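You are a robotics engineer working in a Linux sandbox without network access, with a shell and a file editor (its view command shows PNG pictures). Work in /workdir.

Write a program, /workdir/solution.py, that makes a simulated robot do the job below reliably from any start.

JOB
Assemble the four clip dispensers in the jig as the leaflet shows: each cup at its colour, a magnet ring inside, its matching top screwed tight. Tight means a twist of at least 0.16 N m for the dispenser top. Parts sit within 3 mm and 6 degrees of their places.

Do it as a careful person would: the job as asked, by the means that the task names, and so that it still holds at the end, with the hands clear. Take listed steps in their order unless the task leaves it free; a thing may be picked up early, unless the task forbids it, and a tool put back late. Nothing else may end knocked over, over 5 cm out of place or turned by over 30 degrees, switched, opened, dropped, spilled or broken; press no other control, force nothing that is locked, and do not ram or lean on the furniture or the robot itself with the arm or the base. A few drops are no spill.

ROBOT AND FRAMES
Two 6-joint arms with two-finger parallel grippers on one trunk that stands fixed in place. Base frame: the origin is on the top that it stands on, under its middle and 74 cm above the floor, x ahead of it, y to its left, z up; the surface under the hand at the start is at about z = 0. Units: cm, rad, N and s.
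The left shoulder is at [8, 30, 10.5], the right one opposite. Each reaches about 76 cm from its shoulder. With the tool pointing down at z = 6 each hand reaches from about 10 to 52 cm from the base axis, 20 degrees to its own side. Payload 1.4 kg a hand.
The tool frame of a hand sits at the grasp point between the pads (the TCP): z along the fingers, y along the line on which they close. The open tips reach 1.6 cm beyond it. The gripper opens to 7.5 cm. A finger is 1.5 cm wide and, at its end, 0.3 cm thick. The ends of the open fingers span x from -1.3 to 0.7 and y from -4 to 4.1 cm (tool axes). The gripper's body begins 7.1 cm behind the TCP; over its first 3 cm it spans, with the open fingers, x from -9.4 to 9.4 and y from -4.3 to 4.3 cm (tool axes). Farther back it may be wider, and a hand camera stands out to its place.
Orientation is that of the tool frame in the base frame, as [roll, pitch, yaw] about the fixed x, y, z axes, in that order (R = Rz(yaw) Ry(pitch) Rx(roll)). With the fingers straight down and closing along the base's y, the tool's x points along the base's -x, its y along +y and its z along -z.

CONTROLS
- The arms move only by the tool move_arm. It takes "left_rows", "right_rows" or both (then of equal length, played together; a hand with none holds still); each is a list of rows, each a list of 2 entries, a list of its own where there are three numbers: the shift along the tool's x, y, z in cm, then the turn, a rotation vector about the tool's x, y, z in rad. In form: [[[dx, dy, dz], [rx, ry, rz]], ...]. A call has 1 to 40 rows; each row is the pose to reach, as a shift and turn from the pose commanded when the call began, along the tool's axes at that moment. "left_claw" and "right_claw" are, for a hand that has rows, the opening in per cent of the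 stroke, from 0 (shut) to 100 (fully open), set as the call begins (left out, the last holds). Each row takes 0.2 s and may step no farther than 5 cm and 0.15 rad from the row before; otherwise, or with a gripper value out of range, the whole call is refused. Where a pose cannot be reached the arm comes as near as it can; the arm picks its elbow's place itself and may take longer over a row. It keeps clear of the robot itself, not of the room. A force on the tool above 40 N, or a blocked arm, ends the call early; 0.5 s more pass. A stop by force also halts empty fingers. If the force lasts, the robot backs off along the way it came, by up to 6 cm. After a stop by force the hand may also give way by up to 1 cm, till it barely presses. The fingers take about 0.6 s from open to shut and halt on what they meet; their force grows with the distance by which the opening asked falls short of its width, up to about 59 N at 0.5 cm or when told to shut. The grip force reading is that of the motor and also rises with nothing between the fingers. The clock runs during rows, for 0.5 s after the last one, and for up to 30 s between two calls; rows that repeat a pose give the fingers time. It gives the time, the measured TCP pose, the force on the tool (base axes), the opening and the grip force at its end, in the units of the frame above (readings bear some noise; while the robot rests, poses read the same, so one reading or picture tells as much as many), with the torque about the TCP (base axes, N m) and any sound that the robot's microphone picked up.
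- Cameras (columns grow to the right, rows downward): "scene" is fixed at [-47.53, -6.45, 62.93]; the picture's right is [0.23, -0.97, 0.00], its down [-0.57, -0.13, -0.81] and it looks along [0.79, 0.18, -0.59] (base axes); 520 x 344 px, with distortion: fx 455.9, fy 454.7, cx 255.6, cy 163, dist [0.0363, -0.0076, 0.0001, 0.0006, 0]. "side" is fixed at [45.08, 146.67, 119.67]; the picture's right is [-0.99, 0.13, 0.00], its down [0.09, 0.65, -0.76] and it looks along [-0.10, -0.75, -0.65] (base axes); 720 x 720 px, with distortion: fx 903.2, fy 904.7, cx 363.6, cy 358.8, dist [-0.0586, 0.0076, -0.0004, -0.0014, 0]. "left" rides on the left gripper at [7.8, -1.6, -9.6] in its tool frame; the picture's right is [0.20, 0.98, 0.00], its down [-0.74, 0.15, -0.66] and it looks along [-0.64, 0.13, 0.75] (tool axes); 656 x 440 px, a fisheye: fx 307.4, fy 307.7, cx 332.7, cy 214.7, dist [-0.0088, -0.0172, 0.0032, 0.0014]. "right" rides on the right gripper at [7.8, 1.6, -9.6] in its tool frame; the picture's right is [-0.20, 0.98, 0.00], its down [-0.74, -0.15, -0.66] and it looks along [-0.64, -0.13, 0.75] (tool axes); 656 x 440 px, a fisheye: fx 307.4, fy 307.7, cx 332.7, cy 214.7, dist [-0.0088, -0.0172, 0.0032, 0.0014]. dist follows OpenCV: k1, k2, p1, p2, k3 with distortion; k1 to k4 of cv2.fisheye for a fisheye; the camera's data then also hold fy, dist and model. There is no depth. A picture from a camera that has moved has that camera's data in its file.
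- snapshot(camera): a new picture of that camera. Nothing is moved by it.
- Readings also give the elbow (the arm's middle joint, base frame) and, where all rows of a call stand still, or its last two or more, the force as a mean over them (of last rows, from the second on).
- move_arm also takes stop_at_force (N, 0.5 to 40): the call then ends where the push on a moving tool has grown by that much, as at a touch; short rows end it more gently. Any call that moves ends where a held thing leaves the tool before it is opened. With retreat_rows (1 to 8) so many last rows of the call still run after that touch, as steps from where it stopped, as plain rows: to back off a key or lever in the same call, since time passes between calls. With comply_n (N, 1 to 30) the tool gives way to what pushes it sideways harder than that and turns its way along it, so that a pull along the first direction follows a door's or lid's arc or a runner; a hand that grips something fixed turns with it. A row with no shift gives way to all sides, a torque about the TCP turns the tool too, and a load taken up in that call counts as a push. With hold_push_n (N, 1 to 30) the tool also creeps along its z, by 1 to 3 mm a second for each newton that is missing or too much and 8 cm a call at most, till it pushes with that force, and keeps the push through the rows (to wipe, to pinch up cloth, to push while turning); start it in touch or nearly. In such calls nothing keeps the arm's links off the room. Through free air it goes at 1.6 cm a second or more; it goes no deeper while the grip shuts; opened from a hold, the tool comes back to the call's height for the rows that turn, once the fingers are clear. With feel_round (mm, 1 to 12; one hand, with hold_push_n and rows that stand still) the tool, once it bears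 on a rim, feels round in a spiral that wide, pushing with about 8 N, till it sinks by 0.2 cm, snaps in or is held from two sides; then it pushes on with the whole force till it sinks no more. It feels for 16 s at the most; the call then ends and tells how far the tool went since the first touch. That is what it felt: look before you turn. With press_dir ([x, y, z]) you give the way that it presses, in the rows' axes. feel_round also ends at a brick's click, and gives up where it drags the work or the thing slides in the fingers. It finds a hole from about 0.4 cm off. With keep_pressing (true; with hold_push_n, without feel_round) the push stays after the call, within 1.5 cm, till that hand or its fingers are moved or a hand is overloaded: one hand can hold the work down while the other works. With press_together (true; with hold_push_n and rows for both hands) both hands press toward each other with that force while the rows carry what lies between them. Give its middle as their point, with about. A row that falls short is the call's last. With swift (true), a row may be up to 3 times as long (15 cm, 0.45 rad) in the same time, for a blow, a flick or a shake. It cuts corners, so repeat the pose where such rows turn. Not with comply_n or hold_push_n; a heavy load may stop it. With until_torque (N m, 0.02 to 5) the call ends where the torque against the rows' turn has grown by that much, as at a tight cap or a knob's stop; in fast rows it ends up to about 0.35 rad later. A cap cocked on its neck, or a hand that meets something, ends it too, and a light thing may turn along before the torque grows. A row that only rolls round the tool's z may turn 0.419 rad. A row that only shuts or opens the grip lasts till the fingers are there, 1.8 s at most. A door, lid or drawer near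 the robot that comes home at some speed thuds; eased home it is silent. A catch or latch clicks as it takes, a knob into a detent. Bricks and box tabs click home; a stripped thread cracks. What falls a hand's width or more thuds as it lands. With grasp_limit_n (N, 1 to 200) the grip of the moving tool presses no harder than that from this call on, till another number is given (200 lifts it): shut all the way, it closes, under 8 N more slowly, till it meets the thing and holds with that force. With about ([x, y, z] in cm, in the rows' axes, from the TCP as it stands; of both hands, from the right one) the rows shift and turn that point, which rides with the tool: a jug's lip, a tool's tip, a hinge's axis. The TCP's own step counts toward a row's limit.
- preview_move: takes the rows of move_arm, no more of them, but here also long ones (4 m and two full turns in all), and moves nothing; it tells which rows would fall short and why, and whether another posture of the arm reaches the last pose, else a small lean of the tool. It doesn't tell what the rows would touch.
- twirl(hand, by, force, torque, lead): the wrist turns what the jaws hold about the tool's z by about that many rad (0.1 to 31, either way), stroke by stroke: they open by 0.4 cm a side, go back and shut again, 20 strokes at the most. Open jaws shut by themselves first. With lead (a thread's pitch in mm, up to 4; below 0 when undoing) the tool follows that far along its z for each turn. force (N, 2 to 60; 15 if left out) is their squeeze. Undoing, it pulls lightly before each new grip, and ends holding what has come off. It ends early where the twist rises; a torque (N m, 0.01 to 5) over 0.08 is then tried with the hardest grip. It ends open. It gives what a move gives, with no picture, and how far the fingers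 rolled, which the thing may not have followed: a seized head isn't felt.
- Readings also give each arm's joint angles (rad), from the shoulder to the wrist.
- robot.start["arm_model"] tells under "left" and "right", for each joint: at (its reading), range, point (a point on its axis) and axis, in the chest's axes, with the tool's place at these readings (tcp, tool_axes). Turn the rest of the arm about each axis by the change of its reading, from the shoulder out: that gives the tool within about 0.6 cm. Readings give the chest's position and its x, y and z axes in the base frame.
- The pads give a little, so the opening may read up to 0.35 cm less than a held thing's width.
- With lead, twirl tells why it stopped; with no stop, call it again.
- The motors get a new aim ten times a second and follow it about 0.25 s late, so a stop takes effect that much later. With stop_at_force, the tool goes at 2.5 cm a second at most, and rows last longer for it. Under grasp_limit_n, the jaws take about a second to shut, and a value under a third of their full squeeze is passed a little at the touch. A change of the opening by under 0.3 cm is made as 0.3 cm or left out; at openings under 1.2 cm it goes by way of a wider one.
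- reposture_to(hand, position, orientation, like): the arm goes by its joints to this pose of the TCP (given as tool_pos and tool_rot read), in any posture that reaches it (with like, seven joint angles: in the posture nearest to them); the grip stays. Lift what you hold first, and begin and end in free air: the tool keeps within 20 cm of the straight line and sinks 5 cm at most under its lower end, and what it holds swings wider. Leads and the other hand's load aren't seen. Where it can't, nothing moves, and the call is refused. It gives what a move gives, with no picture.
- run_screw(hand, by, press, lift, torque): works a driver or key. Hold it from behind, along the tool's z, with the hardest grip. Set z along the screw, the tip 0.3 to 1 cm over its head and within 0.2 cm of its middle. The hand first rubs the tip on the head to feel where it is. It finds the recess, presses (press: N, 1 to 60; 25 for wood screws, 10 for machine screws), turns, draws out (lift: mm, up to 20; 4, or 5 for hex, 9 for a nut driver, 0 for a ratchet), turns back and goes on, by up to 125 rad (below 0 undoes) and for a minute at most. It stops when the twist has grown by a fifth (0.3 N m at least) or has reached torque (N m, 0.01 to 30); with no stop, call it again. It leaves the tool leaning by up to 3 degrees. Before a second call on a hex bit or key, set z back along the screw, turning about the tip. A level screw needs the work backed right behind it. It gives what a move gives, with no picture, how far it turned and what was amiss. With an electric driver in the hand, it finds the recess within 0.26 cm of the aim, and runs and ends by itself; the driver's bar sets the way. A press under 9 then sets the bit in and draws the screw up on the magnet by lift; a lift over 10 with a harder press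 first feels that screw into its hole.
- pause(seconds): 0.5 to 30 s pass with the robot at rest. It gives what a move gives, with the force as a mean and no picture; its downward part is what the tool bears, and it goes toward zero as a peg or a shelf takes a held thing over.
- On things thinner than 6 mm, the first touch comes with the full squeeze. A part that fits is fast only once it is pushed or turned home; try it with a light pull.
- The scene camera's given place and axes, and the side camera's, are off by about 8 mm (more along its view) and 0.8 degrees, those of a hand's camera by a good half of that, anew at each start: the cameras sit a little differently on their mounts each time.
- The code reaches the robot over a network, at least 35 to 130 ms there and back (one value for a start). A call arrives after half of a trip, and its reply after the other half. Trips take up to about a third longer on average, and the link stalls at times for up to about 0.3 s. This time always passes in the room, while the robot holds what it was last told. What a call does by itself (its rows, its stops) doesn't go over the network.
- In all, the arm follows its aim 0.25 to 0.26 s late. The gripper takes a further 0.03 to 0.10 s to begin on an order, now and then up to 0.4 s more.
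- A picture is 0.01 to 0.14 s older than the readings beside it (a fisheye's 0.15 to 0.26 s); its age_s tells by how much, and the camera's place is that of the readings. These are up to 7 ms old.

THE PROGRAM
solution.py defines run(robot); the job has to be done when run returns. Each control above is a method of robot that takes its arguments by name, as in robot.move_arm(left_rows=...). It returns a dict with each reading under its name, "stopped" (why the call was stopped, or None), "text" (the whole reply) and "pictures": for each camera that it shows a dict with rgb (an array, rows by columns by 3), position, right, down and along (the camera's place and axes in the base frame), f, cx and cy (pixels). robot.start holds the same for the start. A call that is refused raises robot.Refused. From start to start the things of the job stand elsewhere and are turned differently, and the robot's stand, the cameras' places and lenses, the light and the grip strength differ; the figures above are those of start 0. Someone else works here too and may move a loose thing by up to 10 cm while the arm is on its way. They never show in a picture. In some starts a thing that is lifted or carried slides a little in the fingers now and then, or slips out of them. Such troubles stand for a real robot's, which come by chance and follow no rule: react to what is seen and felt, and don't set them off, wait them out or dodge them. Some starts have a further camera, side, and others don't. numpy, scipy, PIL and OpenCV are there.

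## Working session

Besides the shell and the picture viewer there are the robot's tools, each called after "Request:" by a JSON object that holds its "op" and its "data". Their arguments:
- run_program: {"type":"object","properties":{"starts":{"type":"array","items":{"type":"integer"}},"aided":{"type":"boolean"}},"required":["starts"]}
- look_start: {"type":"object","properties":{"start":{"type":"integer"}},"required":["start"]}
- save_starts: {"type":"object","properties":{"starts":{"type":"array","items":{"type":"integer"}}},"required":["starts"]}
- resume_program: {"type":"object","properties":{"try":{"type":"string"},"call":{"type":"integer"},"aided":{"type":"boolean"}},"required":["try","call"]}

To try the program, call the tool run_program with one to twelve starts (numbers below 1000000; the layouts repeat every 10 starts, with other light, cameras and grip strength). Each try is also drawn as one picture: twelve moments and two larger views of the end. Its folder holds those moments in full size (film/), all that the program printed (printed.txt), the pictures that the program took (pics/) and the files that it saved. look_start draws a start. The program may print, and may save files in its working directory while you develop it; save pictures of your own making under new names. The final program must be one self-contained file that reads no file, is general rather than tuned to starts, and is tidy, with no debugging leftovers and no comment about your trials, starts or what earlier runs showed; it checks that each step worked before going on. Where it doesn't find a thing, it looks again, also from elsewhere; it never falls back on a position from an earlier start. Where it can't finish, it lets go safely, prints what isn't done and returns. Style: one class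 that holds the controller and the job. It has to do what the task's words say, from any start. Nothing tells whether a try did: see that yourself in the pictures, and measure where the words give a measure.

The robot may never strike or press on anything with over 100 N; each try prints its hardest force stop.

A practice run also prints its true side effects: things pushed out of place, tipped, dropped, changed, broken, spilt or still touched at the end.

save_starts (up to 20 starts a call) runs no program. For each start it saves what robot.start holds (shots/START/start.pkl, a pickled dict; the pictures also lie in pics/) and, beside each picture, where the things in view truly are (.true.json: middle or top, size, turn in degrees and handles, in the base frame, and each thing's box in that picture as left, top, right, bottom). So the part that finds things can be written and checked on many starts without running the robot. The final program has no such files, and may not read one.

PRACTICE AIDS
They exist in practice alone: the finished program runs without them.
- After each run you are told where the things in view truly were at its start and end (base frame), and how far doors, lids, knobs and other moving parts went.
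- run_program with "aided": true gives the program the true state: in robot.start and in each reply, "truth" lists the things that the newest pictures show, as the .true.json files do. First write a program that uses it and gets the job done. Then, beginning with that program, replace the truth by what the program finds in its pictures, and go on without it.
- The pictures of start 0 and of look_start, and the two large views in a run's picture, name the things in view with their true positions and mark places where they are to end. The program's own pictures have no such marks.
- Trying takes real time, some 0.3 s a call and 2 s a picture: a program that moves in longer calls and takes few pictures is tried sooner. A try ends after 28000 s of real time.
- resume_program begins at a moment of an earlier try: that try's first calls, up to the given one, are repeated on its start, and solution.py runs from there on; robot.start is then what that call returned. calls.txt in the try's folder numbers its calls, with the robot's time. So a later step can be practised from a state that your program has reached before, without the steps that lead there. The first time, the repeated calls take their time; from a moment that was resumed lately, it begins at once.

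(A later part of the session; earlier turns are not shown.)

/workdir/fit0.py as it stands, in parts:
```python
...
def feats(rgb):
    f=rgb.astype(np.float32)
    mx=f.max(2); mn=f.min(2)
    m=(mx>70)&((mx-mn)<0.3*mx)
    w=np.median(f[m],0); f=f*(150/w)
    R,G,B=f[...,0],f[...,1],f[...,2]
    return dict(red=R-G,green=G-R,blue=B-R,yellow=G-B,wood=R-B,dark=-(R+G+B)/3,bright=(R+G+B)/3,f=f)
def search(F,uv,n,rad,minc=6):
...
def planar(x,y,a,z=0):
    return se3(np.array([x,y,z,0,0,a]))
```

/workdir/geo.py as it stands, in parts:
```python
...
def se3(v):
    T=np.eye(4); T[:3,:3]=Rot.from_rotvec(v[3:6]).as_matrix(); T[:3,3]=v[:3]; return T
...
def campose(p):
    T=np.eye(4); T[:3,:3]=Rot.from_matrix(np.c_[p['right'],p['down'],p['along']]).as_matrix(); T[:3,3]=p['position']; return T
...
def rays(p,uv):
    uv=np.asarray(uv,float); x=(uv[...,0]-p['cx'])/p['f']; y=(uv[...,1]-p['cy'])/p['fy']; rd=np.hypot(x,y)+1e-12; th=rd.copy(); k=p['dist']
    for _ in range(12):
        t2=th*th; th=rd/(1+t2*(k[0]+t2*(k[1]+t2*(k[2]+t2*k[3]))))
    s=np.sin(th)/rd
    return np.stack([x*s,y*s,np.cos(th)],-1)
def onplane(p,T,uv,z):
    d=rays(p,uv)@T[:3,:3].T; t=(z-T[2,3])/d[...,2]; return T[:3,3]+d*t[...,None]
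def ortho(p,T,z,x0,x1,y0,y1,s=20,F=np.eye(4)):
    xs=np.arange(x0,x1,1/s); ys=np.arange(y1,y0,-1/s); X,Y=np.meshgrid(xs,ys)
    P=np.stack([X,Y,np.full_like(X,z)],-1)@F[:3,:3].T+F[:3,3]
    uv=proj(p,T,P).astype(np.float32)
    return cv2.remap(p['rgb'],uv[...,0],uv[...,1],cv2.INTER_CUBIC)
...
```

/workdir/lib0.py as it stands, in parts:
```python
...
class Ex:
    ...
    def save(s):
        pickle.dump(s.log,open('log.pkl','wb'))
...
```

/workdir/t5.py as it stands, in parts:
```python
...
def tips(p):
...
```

View /workdir/v/a.png

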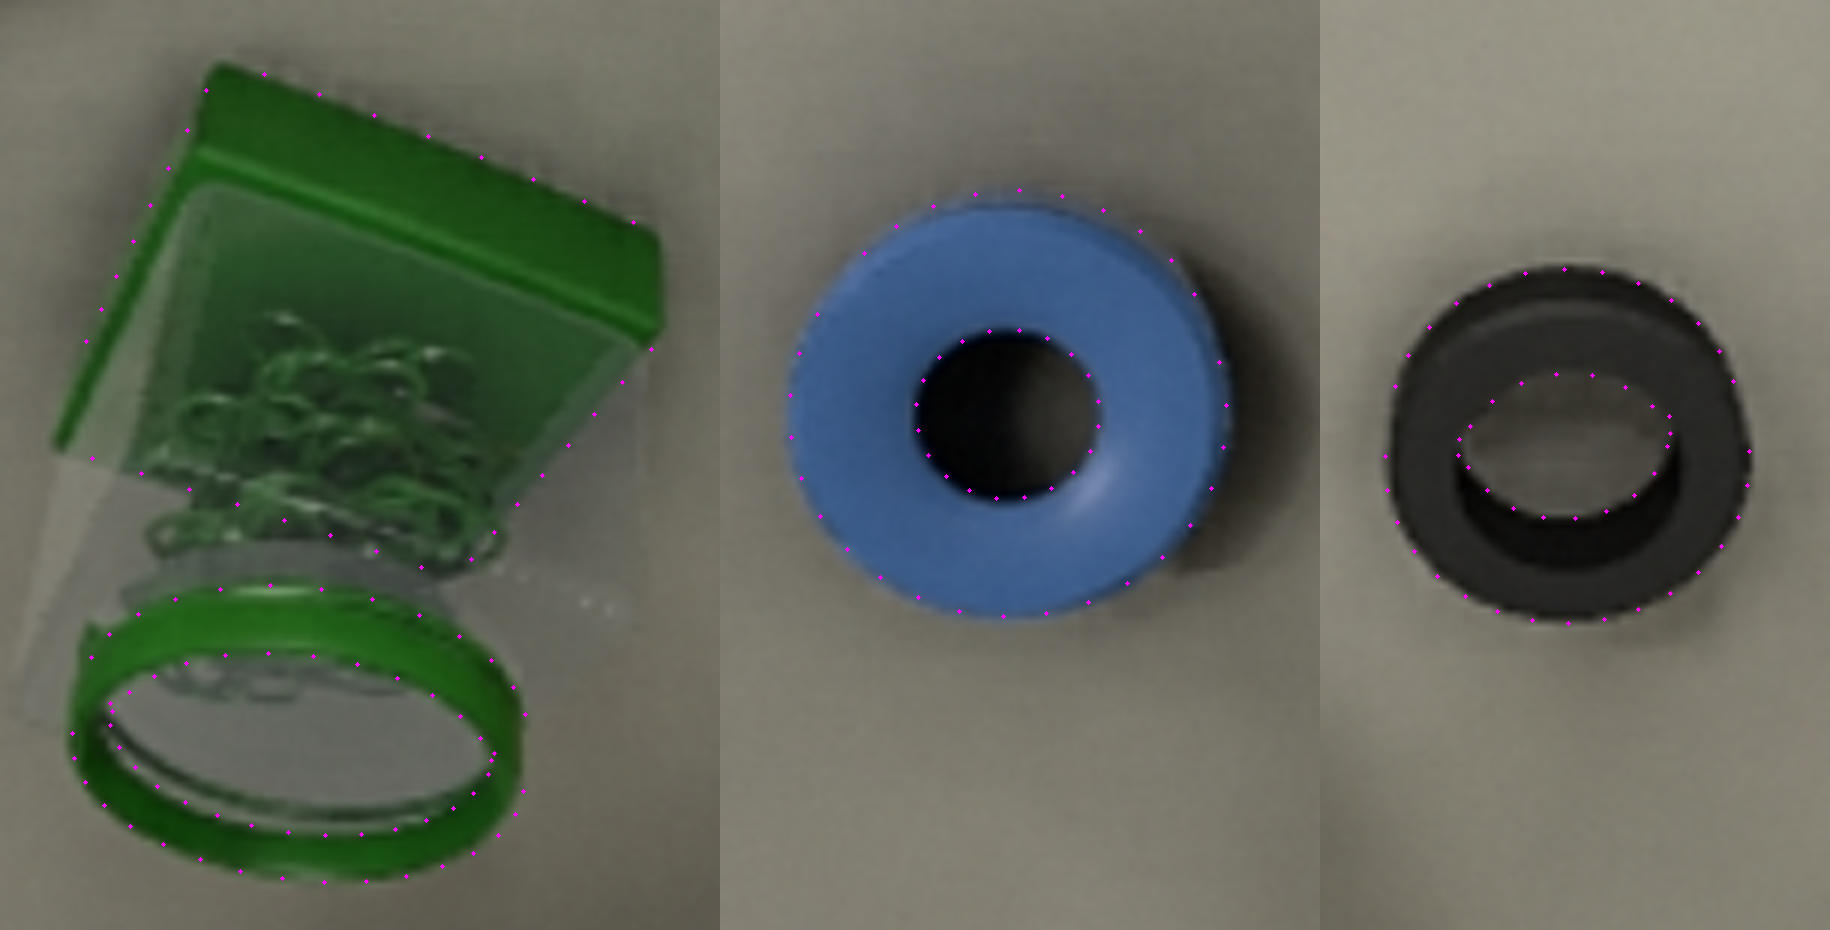

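```bash
cd /workdir; cat > t8.py <<'EOF'
from fit0 import *
np.set_printoptions(suppress=True,linewidth=200)
G,fr=pickle.load(open('fit003.pkl','rb'))
X=se3(np.array([7.83,-1.61,-9.58,-0.600,-0.488,1.302]))
X[:3,3]+=np.array([0.68,0,1.45])-[1.21,-0.01,1.05]
def contour(p,side):
    f=feats(p['rgb'])['f']; dark=((f.mean(2)<62)&(f.max(2)-f.min(2)<14)).astype(np.uint8)
    dark=cv2.morphologyEx(dark,cv2.MORPH_OPEN,np.ones((3,3)))
    n,lab=cv2.connectedComponents(dark); m=lab==lab[420,330]
    v,u=np.nonzero(m); d=rays(p,np.c_[u,v])@X[:3,:3].T
    ang=np.degrees(np.arctan2(-d[:,0],d[:,2])); s=d[:,1]/np.hypot(d[:,0],d[:,2])
    out={}
    for a in range(34,90,3):
        k=abs(ang-a)<0.3
        if k.any(): out[a]=s[k].min() if side<0 else s[k].max()
    return out
for side in (-1,1):
    A=contour(fr[9][0],side); B=contour(fr[13][0],side)
    for a in A:
        if a in B:
            r=side*3.75/(A[a]-B[a]); y=X[1,3]+r*A[a]
            print(side,a,np.round([X[0,3]-r*np.sin(np.radians(a)),abs(y)-3.75,X[2,3]+r*np.cos(np.radians(a))],2))
for i in range(10):
    import json,glob
    t=[t for f in glob.glob(f'shots/{i}/pics/*.true.json') for t in json.load(open(f))['things'] if t['name']=='leaflet'][0]
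    print(t['centre'],t['size'],t['yaw'])
# leaflet corners in start 0
for i,uv in ((8,(180,92)),(1,(278,310)),(4,(99,247)),(3,(250,260)),(2,(-1,-1))):
    if uv[0]>0: print(i,onplane(fr[i][0],fr[i][1],uv,0).round(1))
EOF
python3 t8.py
```

```text
-1 34 [0.79 0.31 0.47]
-1 37 [ 0.76  0.51 -0.5 ]
-1 40 [ 0.85  0.67 -1.49]
-1 43 [ 0.82  0.99 -2.23]
-1 46 [ 0.89  1.28 -2.99]
-1 49 [ 0.82  1.54 -3.55]
-1 52 [ 0.77  1.8  -4.08]
-1 55 [ 0.83  2.   -4.65]
-1 58 [ 0.74  2.24 -5.08]
-1 61 [ 0.76  2.39 -5.55]
-1 64 [ 0.78  2.39 -6.  ]
-1 67 [-4.49  4.63 -4.18]
-1 70 [-11.96   7.29  -2.17]
-1 73 [-24.39  10.97   0.51]
-1 76 [-32.14  13.1    0.65]
-1 79 [-28.65  11.68  -2.19]
-1 82 [ inf  inf -inf]
-1 85 [ inf  inf -inf]
1 34 [0.88 0.22 0.34]
1 37 [ 0.9   0.36 -0.69]
1 40 [ 1.    0.5  -1.67]
1 43 [ 0.92  0.84 -2.34]
1 46 [ 0.9   1.13 -3.  ]
1 49 [ 0.87  1.42 -3.59]
1 52 [ 0.94  1.62 -4.21]
1 55 [ 0.85  1.92 -4.66]
1 58 [ 0.83  2.06 -5.14]
1 61 [ 0.69  2.21 -5.52]
1 64 [ 0.73  2.17 -5.98]
1 67 [ 0.73  2.18 -6.39]
1 70 [ 0.72  2.18 -6.78]
1 73 [ 0.1   2.32 -6.98]
1 76 [-56.18  49.55   6.65]
1 79 [13052.09 10346.23 -2544.83]
1 82 [201.46 141.31 -36.47]
1 85 [-inf  inf  inf]
[56.6, -8.8, 13.3] [42.0, 19.3, 26.5] -136.0
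[58.0, -4.2, 13.3] [42.0, 19.3, 26.5] -139.0
[52.7, -0.2, 13.3] [42.0, 19.3, 26.5] -128.0
[53.7, -2.9, 13.3] [42.0, 19.3, 26.5] -154.0
[63.8, 1.6, 13.3] [42.0, 19.3, 26.5] -137.0
[53.1, -3.4, 13.3] [42.0, 19.3, 26.5] -131.0
[60.9, 2.2, 13.3] [42.0, 19.3, 26.5] -149.0
[55.9, -5.7, 13.3] [42.0, 19.3, 26.5] -140.0
[56.1, -3.6, 13.3] [42.0, 19.3, 26.5] -122.0
[52.7, -0.5, 13.3] [42.0, 19.3, 26.5] -136.0
8 [57.8 12.8  0. ]
1 [66.1 12.6  0. ]
4 [ 35.3 -17.6   0. ]
3 [ 35.6 -17.    0. ]/workdir/t8.py:21: RuntimeWarning: divide by zero encountered in scalar divide
  r=side*3.75/(A[a]-B[a]); y=X[1,3]+r*A[a]
```

```bash
cd /workdir; cat > t9.py <<'EOF'
from fit0 import *
import json,glob
G,fr=pickle.load(open('fit003b.pkl','rb'))
def board(x,y,yaw,lean):
    return planar(x,y,np.radians(yaw+180))@se3(np.array([0,9.65,0,0,0,0]))@se3(np.array([0,0,0,0,0,np.pi]))@se3(np.array([0,0,0,np.pi/2-np.radians(lean),0,0]))
ims=[]
for i in (1,0,11,6):
    p,T,_=fr[i]
    ims.append(ortho(p,T,0,-23,23,-2,32,20,board(56.6,-8.8,-136,30)))
save('v/a.png',np.vstack([np.hstack(ims[:2]),np.hstack(ims[2:])]))
for i in range(10):
    print([t['centre'] for f in glob.glob(f'shots/{i}/pics/*.true.json') for t in json.load(open(f))['things'] if t['name']=='postal box lid'][:1],end='')
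EOF
python3 t9.py
```

```text
[[61.9, 64.7, 0.2]][[61.9, 64.7, 0.2]][[61.9, 64.7, 0.2]][[61.9, 64.7, 0.2]][[61.9, 64.7, 0.2]][[61.9, 64.7, 0.2]][[61.9, 64.7, 0.2]][[61.9, 64.7, 0.2]][[61.9, 64.7, 0.2]][[61.9, 64.7, 0.2]]
```

View /workdir/v/a.png

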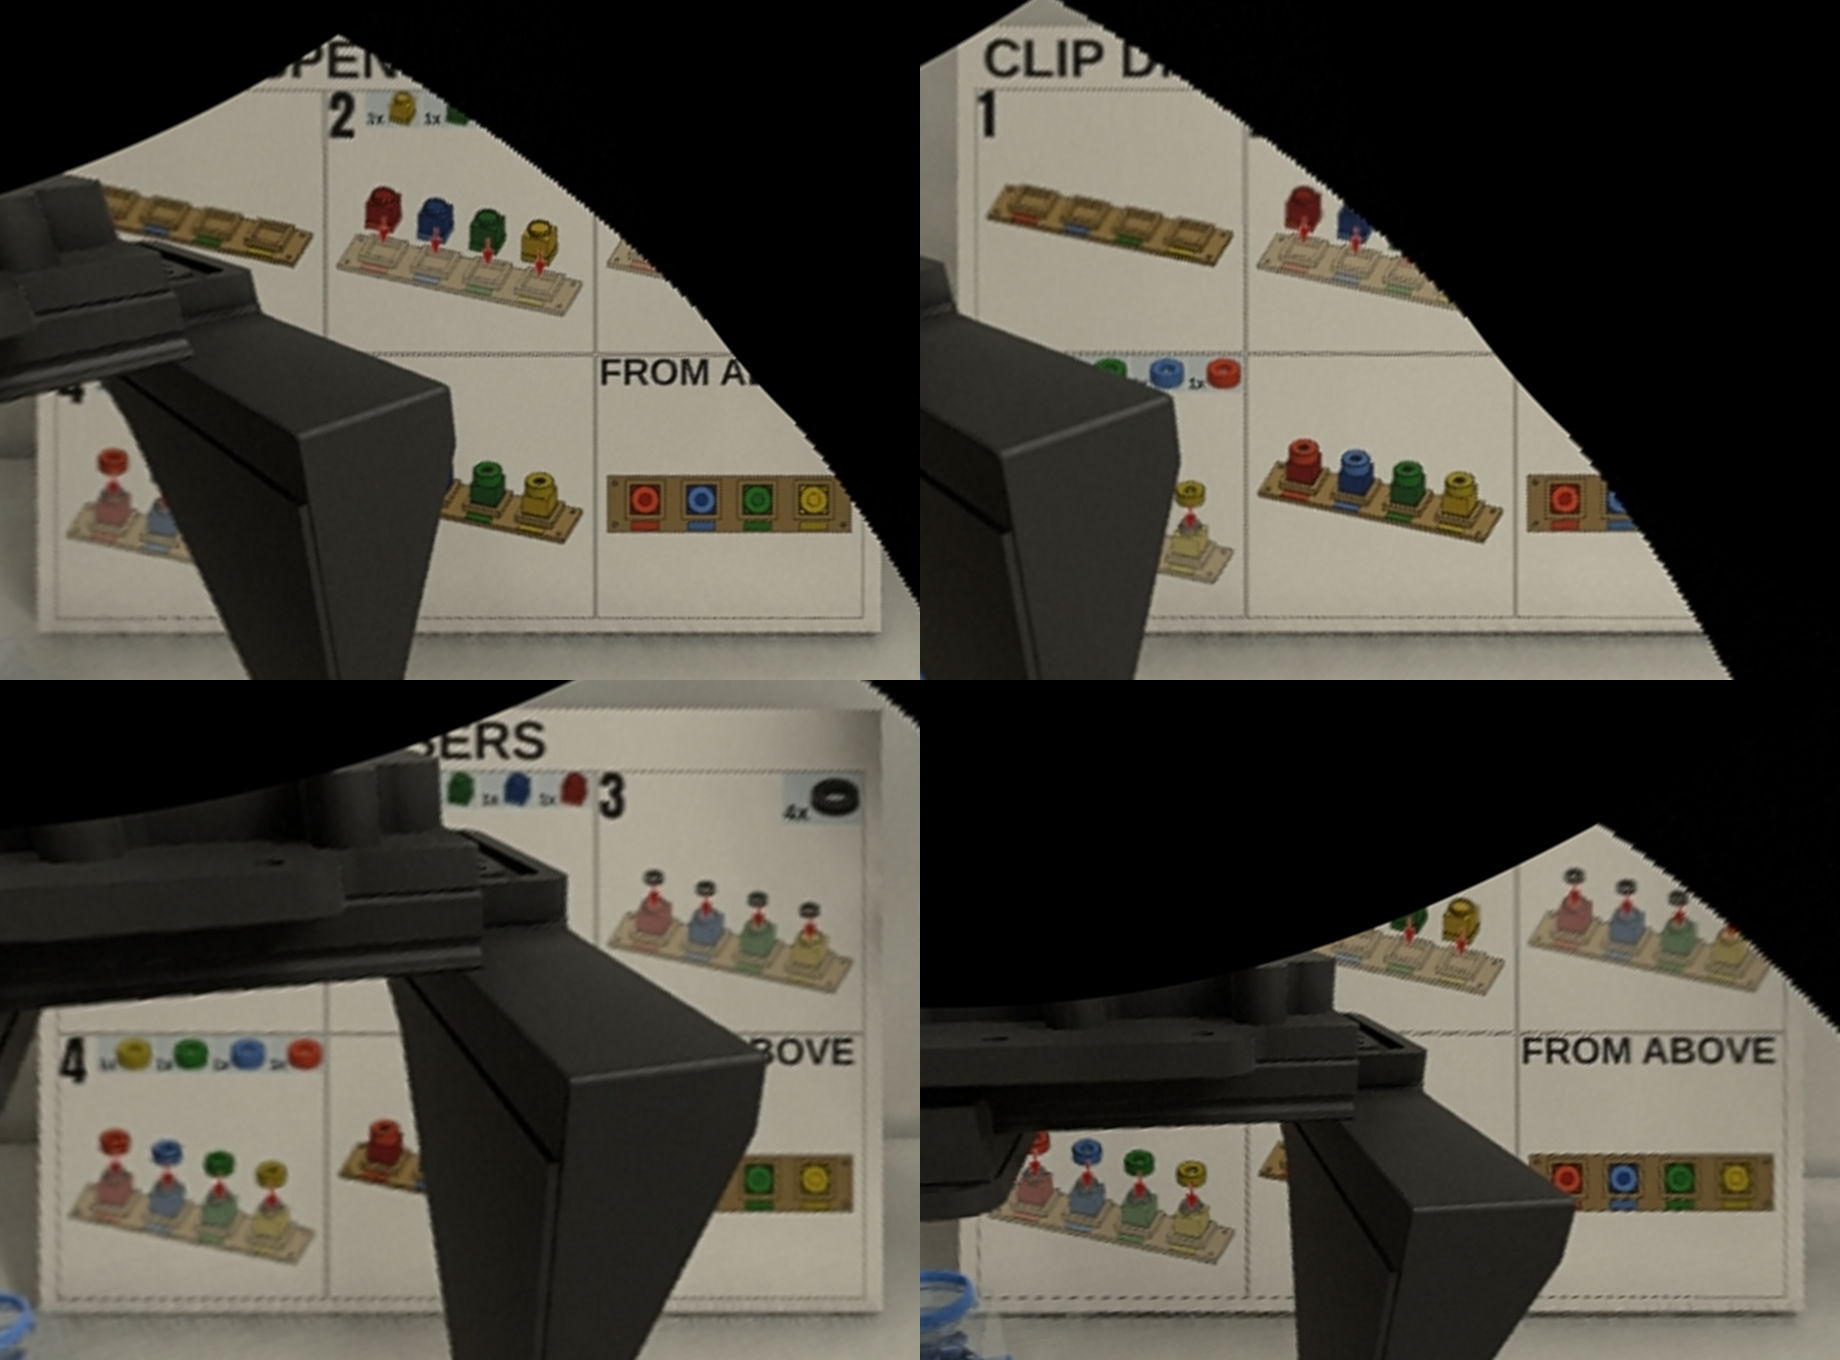

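```bash
cd /workdir
cat > t10.py <<'EOF'
from geo import *
def pr(p,X):
    T=campose(p); Y=(np.array(X,float)-T[:3,3])@T[:3,:3]
    return cv2.projectPoints(Y,np.zeros(3),np.zeros(3),np.array([[p['f'],0,p['cx']],[0,p['fy'],p['cy']],[0,0,1]]),np.array(p['dist']))[0][:,0]
ims=[]
for s,c in ((0,'side'),(1,'side')):
    p=pickle.load(open(f'shots/{s}/start.pkl','rb'))['pictures'][c]; im=p['rgb'].copy()
    for x in (0,-10):
      for z in range(0,60,10):
        a=np.linspace(0,6.3,30); u=pr(p,np.c_[x+(5 if z==0 else 2.5)*np.cos(a),(5 if z==0 else 2.5)*np.sin(a),0*a+z])
        cv2.polylines(im,[u.round().astype(np.int32)],True,(255,0,255) if x==0 else (0,255,0),1)
    ims.append(cv2.resize(im,(720,720)))
save('v/a.png',np.hstack(ims))
EOF
python3 t10.py
```

```text
(no output)
```

View /workdir/v/a.png

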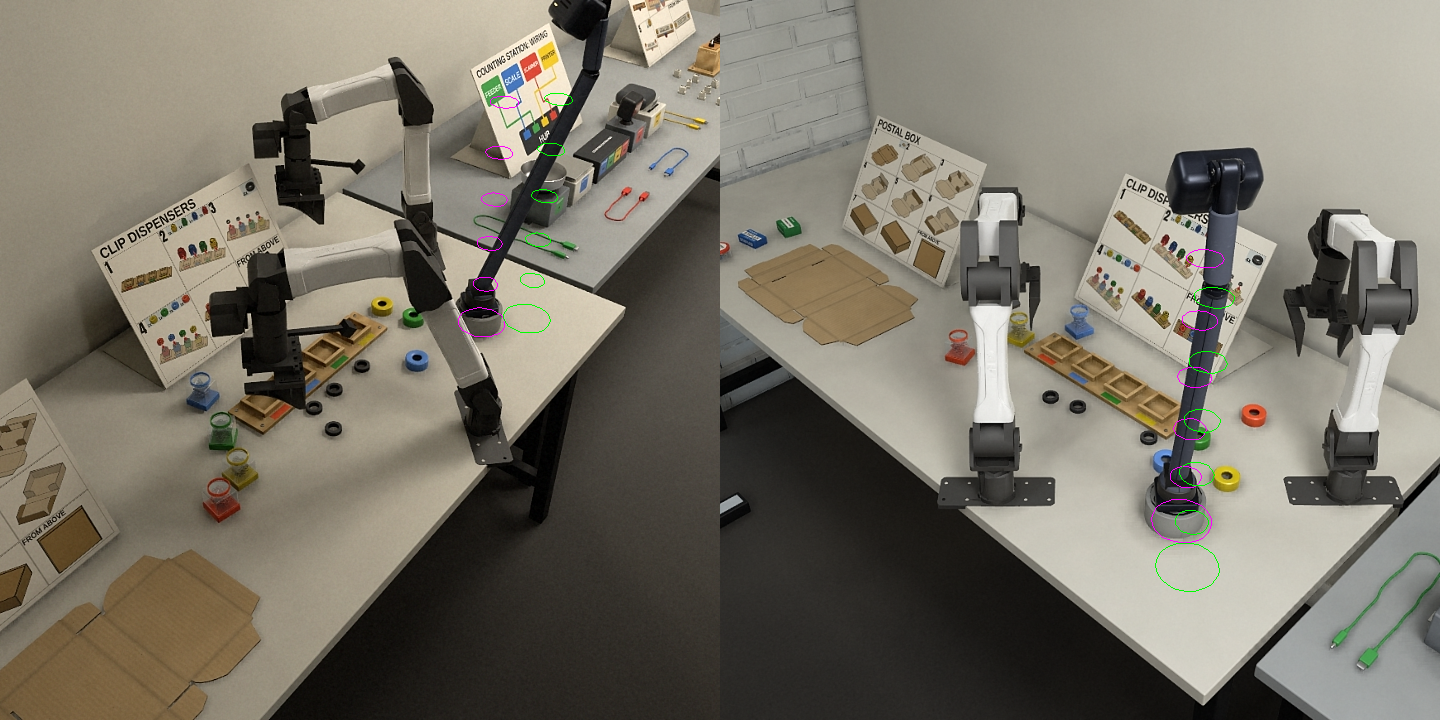

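```bash
mkdir -p /workdir/src; cd /workdir/src; cat > a_head.py <<'EOF'
"""Assemble four clip dispensers in a jig: cups, then magnet rings, then screw tops.

The arms are soft and their readings are a few degrees off, so every grasp and every
insertion is steered by the hand's camera: outlines of the jig and of the parts are fitted
to each picture, which gives the true pose of the hand, of the target and of what is held.
Lengths are in cm, angles in rad, poses are 4 x 4 matrices in the base frame.
"""
from types import SimpleNamespace as Record

import cv2
import numpy as np
from numpy.linalg import inv, norm
from scipy.ndimage import map_coordinates

UP = np.array([0.0, 0.0, 1.0])
COLOURS = ("red", "blue", "green", "yellow")

# The jig: x runs along the pockets, y toward the colour labels.
POCKETS = (13.5, 4.5, -4.5, -13.5)
PLATE_TOP, POCKET_RIM = 0.83, 2.0
LABEL_Y = 4.2

# The parts, each with its origin in the middle of its underside.
HEIGHT = {"cup": 5.8, "ring": 0.95, "top": 1.9}
RADIUS = {"cup": 2.27, "ring": 1.6, "top": 2.32}

# The leaflet's board, and its rows of four coloured drawings as (first spot, step).
BOARD_HALF, BOARD_LENGTH, BOARD_LEAN = 21.0, 30.5, np.radians(30)
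BOARD_ROWS = (((9.25, 7.0), (2.82, 0.0)), ((-3.8, 9.0), (2.58, -0.56)),
              ((-3.85, 21.65), (2.6, -0.56)), ((-7.75, 13.3), (-2.85, 0.0)),
              ((-17.3, 8.95), (2.62, -0.55)))

# The hand. A finger's corners are (x, thickness, z) in the tool frame.
STROKE = 7.5
FINGERTIP = (0.68, 0.125, 1.5)
FINGER = np.array([(0.65, 0, 1.55), (-0.6, 0, 1.55), (0.65, 0.25, 1.55), (-0.6, 0.25, 1.55),
                   (0.85, 0, 0), (-1.6, 0, 0), (0.85, 0.35, 0), (-1.6, 0.35, 0),
                   (0.85, 0, -1.8), (-2.6, 0, -1.8), (0.85, 0.65, -1.8), (-2.6, 0.65, -1.8),
                   (0.85, 0, -3.6), (-3.7, 0, -3.6), (0.85, 1.5, -3.6), (-3.7, 1.5, -3.6),
                   (0.85, 0, -5.5), (-5.0, 0, -5.5), (0.85, 2.35, -5.5), (-5.0, 2.35, -5.5),
                   (0.85, 0, -7.2), (-7.5, 0, -7.2), (0.85, 2.35, -7.2), (-7.5, 2.35, -7.2)])
JOINTS = [0, 1, 3, 4, 5, 6]
DEAD_BAND = np.radians([0.35, 1.1, 1.0, 0.65, 0.6, 0.7])


class Trouble(Exception):
    """A step did not work out."""


# ---------------------------------------------------------------------------- geometry

def pose(position=(0, 0, 0), turn=(0, 0, 0)):
    """The pose with this position and this rotation vector."""
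    result = np.eye(4)
    result[:3, :3] = cv2.Rodrigues(np.asarray(turn, float))[0]
    result[:3, 3] = position
    return result


def upright(x, y, z, yaw=0.0):
    return pose((x, y, z), (0, 0, yaw))


def tool_pose(position, yaw, tilt=0.0):
    """Fingers down, camera behind them when facing yaw, fingers swung forward by tilt."""
    return upright(*position, yaw) @ pose(turn=(0, np.pi - tilt, 0))


def turn_of(rotation):
    """The rotation vector of a matrix that turns by less than half a turn."""
    axis = 0.5 * np.array([rotation[2, 1] - rotation[1, 2], rotation[0, 2] - rotation[2, 0],
                           rotation[1, 0] - rotation[0, 1]])
    size = norm(axis)
    return axis * np.arctan2(size, 0.5 * (np.trace(rotation[:3, :3]) - 1)) / max(size, 1e-12)


def difference(goal, start):
    """Shift and turn from start to goal, along the base's axes."""
    return np.r_[goal[:3, 3] - start[:3, 3], turn_of(goal[:3, :3] @ start[:3, :3].T)]


def nudged(start, step):
    """The pose shifted by step[:3] and turned about its origin by step[3:], in base axes."""
    result = pose(turn=step[3:]) @ start
    result[:3, 3] = start[:3, 3] + step[:3]
    return result


def raised(start, height):
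    return pose((0, 0, height)) @ start


def carried(frame, points):
    return np.asarray(points, float) @ frame[:3, :3].T + frame[:3, 3]


def yaw_of(frame):
    """The heading of a thing or of a tool, from its y axis."""
    return np.arctan2(-frame[0, 1], frame[1, 1])


def lean_of(frame):
    return np.arccos(np.clip(frame[2, 2], -1, 1))


def wrapped(angle, period=2 * np.pi):
    return (angle + period / 2) % period - period / 2


def box_distance(points, low, high):
    beyond = np.maximum(np.subtract(low, points), np.subtract(points, high))
    return norm(np.maximum(beyond, 0), axis=1) + np.minimum(beyond.max(axis=1), 0)


def post_distance(points, radius, height):
    flat = np.c_[norm(points[:, :2], axis=1), points[:, 2]]
    return box_distance(flat, (-radius, -height), (radius, height))


# ---------------------------------------------------------------------------- outlines

def circle(radius, count):
    angles = np.arange(count) * 2 * np.pi / count
    normals = np.c_[np.cos(angles), np.sin(angles), np.zeros(count)]
    return radius * normals, normals


def segment(start, end, count):
    """Points on a straight edge that has the solid on its left."""
    points = np.c_[np.linspace(start, end, count), np.zeros(count)]
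    normal = np.cross(points[-1] - points[0], UP)
    return points, np.tile(normal / norm(normal), (count, 1))


def rectangle(x0, x1, y0, y1, along, across, corner=0.25):
    sides = (segment((x0 + corner, y0), (x1 - corner, y0), along),
             segment((x1, y0 + corner), (x1, y1 - corner), across),
             segment((x1 - corner, y1), (x0 + corner, y1), along),
             segment((x0, y1 - corner), (x0, y0 + corner), across))
    return tuple(np.vstack(part) for part in zip(*sides))


def prism(shape, low, high, tint, hole=False):
    """Both rims of an upright prism, as samples for the edge search."""
    points, normals = shape
    count = len(points)
    return Record(points=np.vstack([points + low * UP, points + high * UP]),
                  normals=np.vstack([normals, normals]) * (-1 if hole else 1),
                  face=np.repeat([-1.0, 1.0], count), tint=np.full(2 * count, tint, object))


def joined(prisms):
    return Record(**{key: np.concatenate([getattr(part, key) for part in prisms])
                     for key in ("points", "normals", "face", "tint")})


def part_outline(kind, tint):
    if kind == "cup":
        return joined([prism(rectangle(-2.25, 2.25, -2.25, 2.25, 10, 10, 0.35), 0.06, 1.25, tint),
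                       prism(circle(1.87, 36), 5.25, 5.75, tint),
                       prism(circle(1.62, 24), 5.38, 5.7, tint, hole=True)])
    if kind == "ring":
        return joined([prism(circle(1.6, 36), 0.06, 0.85, tint),
                       prism(circle(0.97, 18), 0.0, 0.9, tint, hole=True)])
    return joined([prism(circle(2.29, 44), 0.0, 1.8, tint),
                   prism(circle(0.96, 18), 1.66, 1.77, tint, hole=True)])


def jig_outline(order):
    prisms = [prism(rectangle(x - 2.2, x + 2.2, LABEL_Y - 0.7, LABEL_Y + 0.7, 12, 4),
                    PLATE_TOP, PLATE_TOP, colour) for x, colour in zip(POCKETS, order)]
    edges = [segment((19.2, 5.18), (-19.2, 5.18), 60), segment((19.45, -4.1), (19.45, 4.9), 16),
             segment((-19.45, 4.9), (-19.45, -4.1), 16), segment((-19.2, -4.4), (19.2, -4.4), 60)]
    prisms += [prism(edge, 0.0, PLATE_TOP, "wood") for edge in edges]
    return joined(prisms)


# ---------------------------------------------------------------------------- pictures

def project(picture, camera, points):
    """Pixels of points in a fisheye picture taken from this camera pose."""
    local = (np.asarray(points, float) - camera[:3, 3]) @ camera[:3, :3]
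    off_axis = np.hypot(local[..., 0], local[..., 1]) + 1e-9
    angle = np.minimum(np.arctan2(off_axis, local[..., 2]), 1.4)
    scale = angle * np.polyval(np.r_[picture["dist"][::-1], 1], angle ** 2) / off_axis
    return np.stack([picture["cx"] + picture["f"] * scale * local[..., 0],
                     picture["cy"] + picture["fy"] * scale * local[..., 1]], axis=-1)


def sight_lines(picture, camera, pixels):
    flat = (np.asarray(pixels, float) - (picture["cx"], picture["cy"])) / (picture["f"], picture["fy"])
    radius = norm(flat, axis=-1, keepdims=True) + 1e-9
    angle = radius
    for _ in range(8):
        angle = radius / np.polyval(np.r_[picture["dist"][::-1], 1], angle ** 2)
    return np.concatenate([flat * np.sin(angle) / radius, np.cos(angle)], axis=-1) @ camera[:3, :3].T


def on_level(picture, camera, pixels, height):
    lines = sight_lines(picture, camera, pixels)
    return camera[:3, 3] + lines * (height - camera[2, 3]) / np.minimum(lines[..., 2:], -1e-3)


def sampled(image, pixels, order=0, outside=0):
    return map_coordinates(image, [pixels[..., 1], pixels[..., 0]], order=order, cval=outside)


def tints_of(rgb):
    """For each tint a mask, and an image whose slope marks that tint's edges."""
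    image = rgb.astype(np.float32)
    brightest = image.max(axis=2)
    plain = (brightest > 0.6 * np.percentile(brightest, 85)) & (image.min(axis=2) > 0.67 * brightest)
    image *= 150 / np.median(image[plain], axis=0)
    red, green, blue = image.transpose(2, 0, 1)
    smooth = cv2.GaussianBlur(image, (0, 0), 0.7) / 255
    hue, saturation, value = cv2.cvtColor(smooth, cv2.COLOR_RGB2HSV).transpose(2, 0, 1)
    lit = value > 0.1
    masks = {"red": ((hue < 22) | (hue > 345)) & (saturation > 0.5) & (value > 0.17),
             "yellow": (hue > 44) & (hue < 70) & (saturation > 0.45) & (value > 0.2),
             "green": (hue > 85) & (hue < 165) & (saturation > 0.35) & lit,
             "blue": (hue > 195) & (hue < 245) & (saturation > 0.33) & (value > 0.17),
             "wood": (hue > 22) & (hue < 46) & (saturation > 0.22) & lit,
             "black": (value < 0.29) & (saturation * value < 0.06)}
    slopes = {"red": red - green, "yellow": green - blue, "green": green - red,
              "blue": blue - red, "wood": red - blue, "black": -image.mean(axis=2)}
    return {tint: mask.astype(np.uint8) for tint, mask in masks.items()}, slopes


def finger_points(width):
    return [np.c_[FINGER[:, 0], side * (width / 2 + FINGER[:, 1]), FINGER[:, 2]] for side in (-1, 1)]


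def hidden_mask(picture, mount, width):
    """Where the hand's own fingers and body, or the edge of the lens, hide the view."""
    rows, columns = picture["rgb"].shape[:2]
    mask = np.ones((rows, columns), np.uint8)
    cv2.circle(mask, (round(picture["cx"]), round(picture["cy"])), columns // 2 - 6, 0, -1)
    mask[[0, -1]] = mask[:, [0, -1]] = 1
    solids = [finger[k:k + 8] for finger in finger_points(width) for k in range(0, len(FINGER) - 4, 4)]
    solids += [[(x, y + dy, z) for x in (0.8, -7) for dy in (0, 2) for z in (-6.1, -10)]
               for y in range(-6, 6, 2)]
    for solid in solids:
        corners = project(picture, mount, solid).round().astype(np.int32)
        cv2.fillConvexPoly(mask, cv2.convexHull(corners), 1)
    return cv2.dilate(mask, np.ones((5, 5), np.uint8))


def find_edges(view, camera, frame, outline, reach):
    """Search across an outline's silhouette, up to reach pixels, for the picture's edges."""
    toward = (inv(frame) @ camera)[:3, 3] - outline.points
    on_silhouette = ((toward * outline.normals).sum(axis=1) > 0) != (toward[:, 2] * outline.face > 0)
    points, normals, face, tint = (part[on_silhouette] for part in
                                   (outline.points, outline.normals, outline.face, outline.tint))
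    pixels, ahead, beyond = (project(view.picture, camera, carried(frame, points + 0.01 * step))
                             for step in (0, np.cross(UP, normals), normals + face[:, None] * UP))
    along = (ahead - pixels) / (norm(ahead - pixels, axis=1, keepdims=True) + 1e-12)
    across = along[:, ::-1] * (1, -1)
    across *= np.sign(((beyond - pixels) * across).sum(axis=1, keepdims=True))
    seen = sampled(view.hidden, pixels, outside=1) == 0
    points, pixels, along, across, tint = (part[seen] for part in (points, pixels, along, across, tint))
    steps = np.arange(-reach - 1.5, reach + 1.6, 0.5)
    offsets, found = np.zeros(len(points)), np.zeros(len(points), bool)
    for name in set(tint):
        chosen = tint == name
        line = pixels[chosen, None] + across[chosen, None] * steps[:, None]
        profile = sum(sampled(view.slopes[name], line + side * along[chosen, None], 1)
                      for side in (-1, 0, 1)) / 3
        drop = profile[:, :-4] - profile[:, 4:]
        before, here, after = drop[:, :-2], drop[:, 1:-1], drop[:, 2:]
        inner = sampled(view.masks[name], line)
        usable = ((here >= before) & (here > after) & (here > 9)
                  & (inner[:, :-6] | inner[:, 1:-5] > 0)
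                  & (sampled(view.hidden, line[:, 3:-3], outside=1) == 0))
        merit = usable * here * (1 - 0.5 * (steps[3:-3] / (reach + 0.5)) ** 2)
        best = np.arange(len(line)), merit.argmax(axis=1)
        bend = np.minimum(before[best] - 2 * here[best] + after[best], -1e-6)
        offsets[chosen] = steps[3:-3][best[1]] + np.clip(0.25 * (before[best] - after[best]) / bend, -0.5, 0.5)
        found[chosen] = usable[best]
    return Record(points=points[found], pixels=(pixels + across * offsets[:, None])[found],
                  across=across[found], visible=len(points), share=len(points) / max(1, len(seen)))


def fit_outlines(view, bodies, camera_doubt, reaches):
    """Move the view's camera and the bodies, each within its doubt, till the outlines fit.

    A doubt holds six standard deviations (shift and turn, base axes); the camera turns about
    the TCP. Sets each body's pose, its number of fitting edge samples and their share.
    """
    priors = [view.tool] + [body.pose for body in bodies]
    poses = list(priors)
    stiffness = np.concatenate([camera_doubt] + [body.doubt for body in bodies]) ** -2.0
    for reach in reaches:
        edges = [find_edges(view, poses[0] @ view.mount, frame, body.outline, reach)
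                 for body, frame in zip(bodies, poses[1:])]
        for tolerance in (reach / 2, reach / 3, reach / 5):
            hessian = np.diag(stiffness)
            gradient = stiffness * np.concatenate([difference(*pair) for pair in zip(poses, priors)])
            for index, (body, edge) in enumerate(zip(bodies, edges), 1):
                points = carried(poses[index], edge.points)
                probes = points + np.vstack([np.zeros(3), 1e-3 * np.eye(3)])[:, None]
                gaps = ((project(view.picture, poses[0] @ view.mount, probes) - edge.pixels)
                        * edge.across).sum(axis=-1)
                slope = (gaps[1:] - gaps[0]).T / 1e-3
                jacobian = np.hstack([-slope, -np.cross(points - poses[0][:3, 3], slope),
                                      slope, np.cross(points - poses[index][:3, 3], slope)])
                weights = 1 / (tolerance ** 2 + gaps[0] ** 2)
                unknowns = np.r_[0:6, 6 * index:6 * index + 6]
                hessian[np.ix_(unknowns, unknowns)] += jacobian.T @ (jacobian * weights[:, None])
                gradient[unknowns] += jacobian.T @ (weights * gaps[0])
                body.hits = int((abs(gaps[0]) < 1.0).sum())
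                body.match, body.share = body.hits / max(edge.visible, 1), edge.share
            steps = -np.linalg.solve(hessian, gradient).reshape(-1, 6)
            poses = [nudged(*pair) for pair in zip(poses, steps)]
    for body, frame in zip(bodies, poses[1:]):
        body.pose = frame
    return poses[0]


def find_fingertips(pictures):
    """The pixels of both open fingertips, which stay dark while the background changes."""
    image = np.max([picture["rgb"][..., 0] for picture in pictures], axis=0).astype(np.float32)
    dark = (image < 0.45 * np.percentile(image, 80)).astype(np.uint8)
    labels = cv2.connectedComponents(cv2.morphologyEx(dark, cv2.MORPH_OPEN, np.ones((3, 3))))[1]
    middle = image.shape[1] // 2
    rows, columns = np.nonzero(labels == np.bincount(labels[-30:, middle - 60:middle + 60].ravel())[1:].argmax() + 1)
    tips = []
    for side in (-1, 1):
        finger = abs(columns - middle - side * 90) < 70
        row = rows[finger].min()
        column = round(columns[finger & (rows < row + 3)].mean())
        patch = image[row - 8:row + 9, column - 8:column + 9]
        limit = (np.median(patch[:5]) + np.percentile(patch[-5:], 15)) / 2
        fine = (cv2.resize(patch, None, fx=8, fy=8, interpolation=cv2.INTER_CUBIC) < limit).astype(np.uint8)
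        parts = cv2.connectedComponents(fine)[1]
        v, u = np.nonzero(parts == np.bincount(parts[-8:].ravel())[1:].argmax() + 1)
        tips.append((column - 8.5 + (u[v < v.min() + 24].mean() + 0.5) / 8, row - 8.5 + (v.min() + 0.5) / 8))
    return np.array(tips)


def find_labels(view):
    """The jig's four labels in the picture, as (colour, pixel), in the order of its pockets."""
    camera = view.tool @ view.mount
    labels = []
    for colour in COLOURS:
        count, parts, stats, centres = cv2.connectedComponentsWithStats(view.masks[colour] & (1 - view.hidden))
        options = []
        for index in np.nonzero(stats[1:, cv2.CC_STAT_AREA] > 80)[0] + 1:
            blob = (parts == index).astype(np.uint8)
            border = cv2.dilate(blob, np.ones((7, 7))) > cv2.dilate(blob, np.ones((5, 5)))
            flat = on_level(view.picture, camera, np.argwhere(blob)[:, ::-1], PLATE_TOP)
            short, long = sorted(cv2.minAreaRect(flat[:, :2].astype(np.float32))[1])
            if view.masks["wood"][border].mean() > 0.6 and 0.8 < short < 2.5 and 3 < long < 6.5:
                options.append((abs(long - 4.4) + abs(short - 1.4), colour, centres[index]))
        if not options:
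            return None
        labels.append(min(options, key=lambda option: option[0])[1:])
    places = on_level(view.picture, camera, [pixel for _, pixel in labels], PLATE_TOP)
    axis = np.linalg.svd(places - places.mean(axis=0))[2][0]
    beside = [project(view.picture, camera, places + side * 4 * np.cross(UP, axis)) for side in (-1, 1)]
    wood = [sampled(view.masks["wood"], pixels).sum() for pixels in beside]
    along = places @ axis * (1 if wood[0] > wood[1] else -1)
    if wood[0] == wood[1] or abs(np.diff(np.sort(along)) - 9).max() > 2.5:
        return None
    return [labels[index] for index in np.argsort(-along)]


def candidates(view, kind, tint, centre, span, base=0.0):
    """Places within span of centre where a level cut through the picture looks like the part."""
    cell = 0.15
    axis = np.arange(-span - 3, span + 3, cell)
    x, y = np.meshgrid(centre[0] + axis, centre[1] + axis)
    distance = np.hypot(*np.mgrid[-21:22, -21:22]) * cell
    cuts = {"cup": ((5.5, 1.62, 1.9, 0.8), (5.5, 2.3, 2.7, -0.35), (5.5, 0, 1.2, -0.15), (1.1, 1.3, 2.2, 0.45)),
            "ring": ((0.8, 1.1, 1.5, 1.1), (0.8, 2.0, 2.4, -0.8), (0.5, 0, 0.6, -0.3)),
            "top": ((1.75, 1.2, 2.1, 1.1), (1.75, 2.7, 3.1, -0.6), (1.75, 0, 0.7, -0.4))}[kind]
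    camera = view.tool @ view.mount
    score = np.zeros(x.shape, np.float32)
    for height, inner, outer, weight in cuts:
        pixels = project(view.picture, camera, np.dstack([x, y, np.full_like(x, base + height)]))
        seen = sampled(1 - view.hidden, pixels).astype(np.float32)
        band = ((distance >= inner) & (distance <= outer)).astype(np.float32)
        band /= band.sum()
        score += (weight * cv2.filter2D(seen * sampled(view.masks[tint], pixels), -1, band)
                  / np.maximum(cv2.filter2D(seen, -1, band), 0.6))
    peaks = (score == cv2.dilate(score, np.ones((15, 15)))) & (score > 0.45)
    ranked = np.argsort(-score[peaks])[:8]
    return np.c_[x[peaks], y[peaks]][ranked]


def find_board(views, jig):
    """The leaflet's pose from its coloured drawings: origin mid-bottom, y toward its back."""
    spots = np.array([[np.add(first, np.multiply(step, k)) for first, step in BOARD_ROWS] for k in range(4)])
    spots = np.dstack([spots[..., 0], spots[..., 1] * np.sin(BOARD_LEAN), spots[..., 1] * np.cos(BOARD_LEAN)])
    nearness = [[np.exp(-cv2.distanceTransform(1 - (view.masks[colour] & (1 - view.hidden)), cv2.DIST_L2, 3) / 6)
                 for colour in COLOURS] for view in views]
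    best, score = carried(jig, (0, -13, 0)) * (1, 1, 0) + (0, 0, yaw_of(jig) + np.pi), 0.0
    for span, swing, count in ((20, 0.6, 20), (2, 0.08, 5)):
        shifts = np.mgrid[-count:count + 1, -count:count + 1, :1].reshape(3, -1).T * span / count
        trials = []
        for yaw in best[2] + np.linspace(-swing, swing, count + 1):
            points = carried(upright(best[0], best[1], 0, yaw), spots) + shifts[:, None, None]
            total = 0
            for view, maps in zip(views, nearness):
                pixels = project(view.picture, view.tool @ view.mount, points)
                total = total + sum(sampled(maps[k], pixels[:, k]).sum(axis=1) for k in range(4))
            trials.append((total.max(), *(best[:2] + shifts[total.argmax(), :2]), yaw))
        score, *best = max(trials)
        best = np.array(best)
    return upright(best[0], best[1], 0, best[2]), score


# ---------------------------------------------------------------------------- kinematics

def forward(arm, angles):
    """The tool's pose at these joint angles, with each joint's axis and a point on it."""
    frame, axes, points = np.eye(4), [], []
    for axis, point, angle in zip(arm.axes, arm.points, angles - arm.reference):
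        axes.append(frame[:3, :3] @ axis)
        points.append(carried(frame, point))
        link = pose(turn=axis * angle)
        link[:3, 3] = point - link[:3, :3] @ point
        frame = frame @ link
    return frame @ arm.tool, np.array(axes), np.array(points)


def jacobian_of(arm, angles):
    tool, axes, points = forward(arm, angles)
    return tool, np.vstack([np.cross(axes, tool[:3, 3] - points).T, axes.T])


def inverse(arm, goal, seed):
    """Joint angles near the seed that put the tool at the goal, or None."""
    angles = np.array(seed, float)
    for _ in range(30):
        tool, jacobian = jacobian_of(arm, angles)
        error = difference(goal, tool)
        if abs(error).max() < 1e-5:
            return angles
        step = np.linalg.lstsq(jacobian, error, rcond=None)[0]
        angles += step / max(1, abs(step).max() / 0.4)
    return None

EOF
```

```text
(no output)
```

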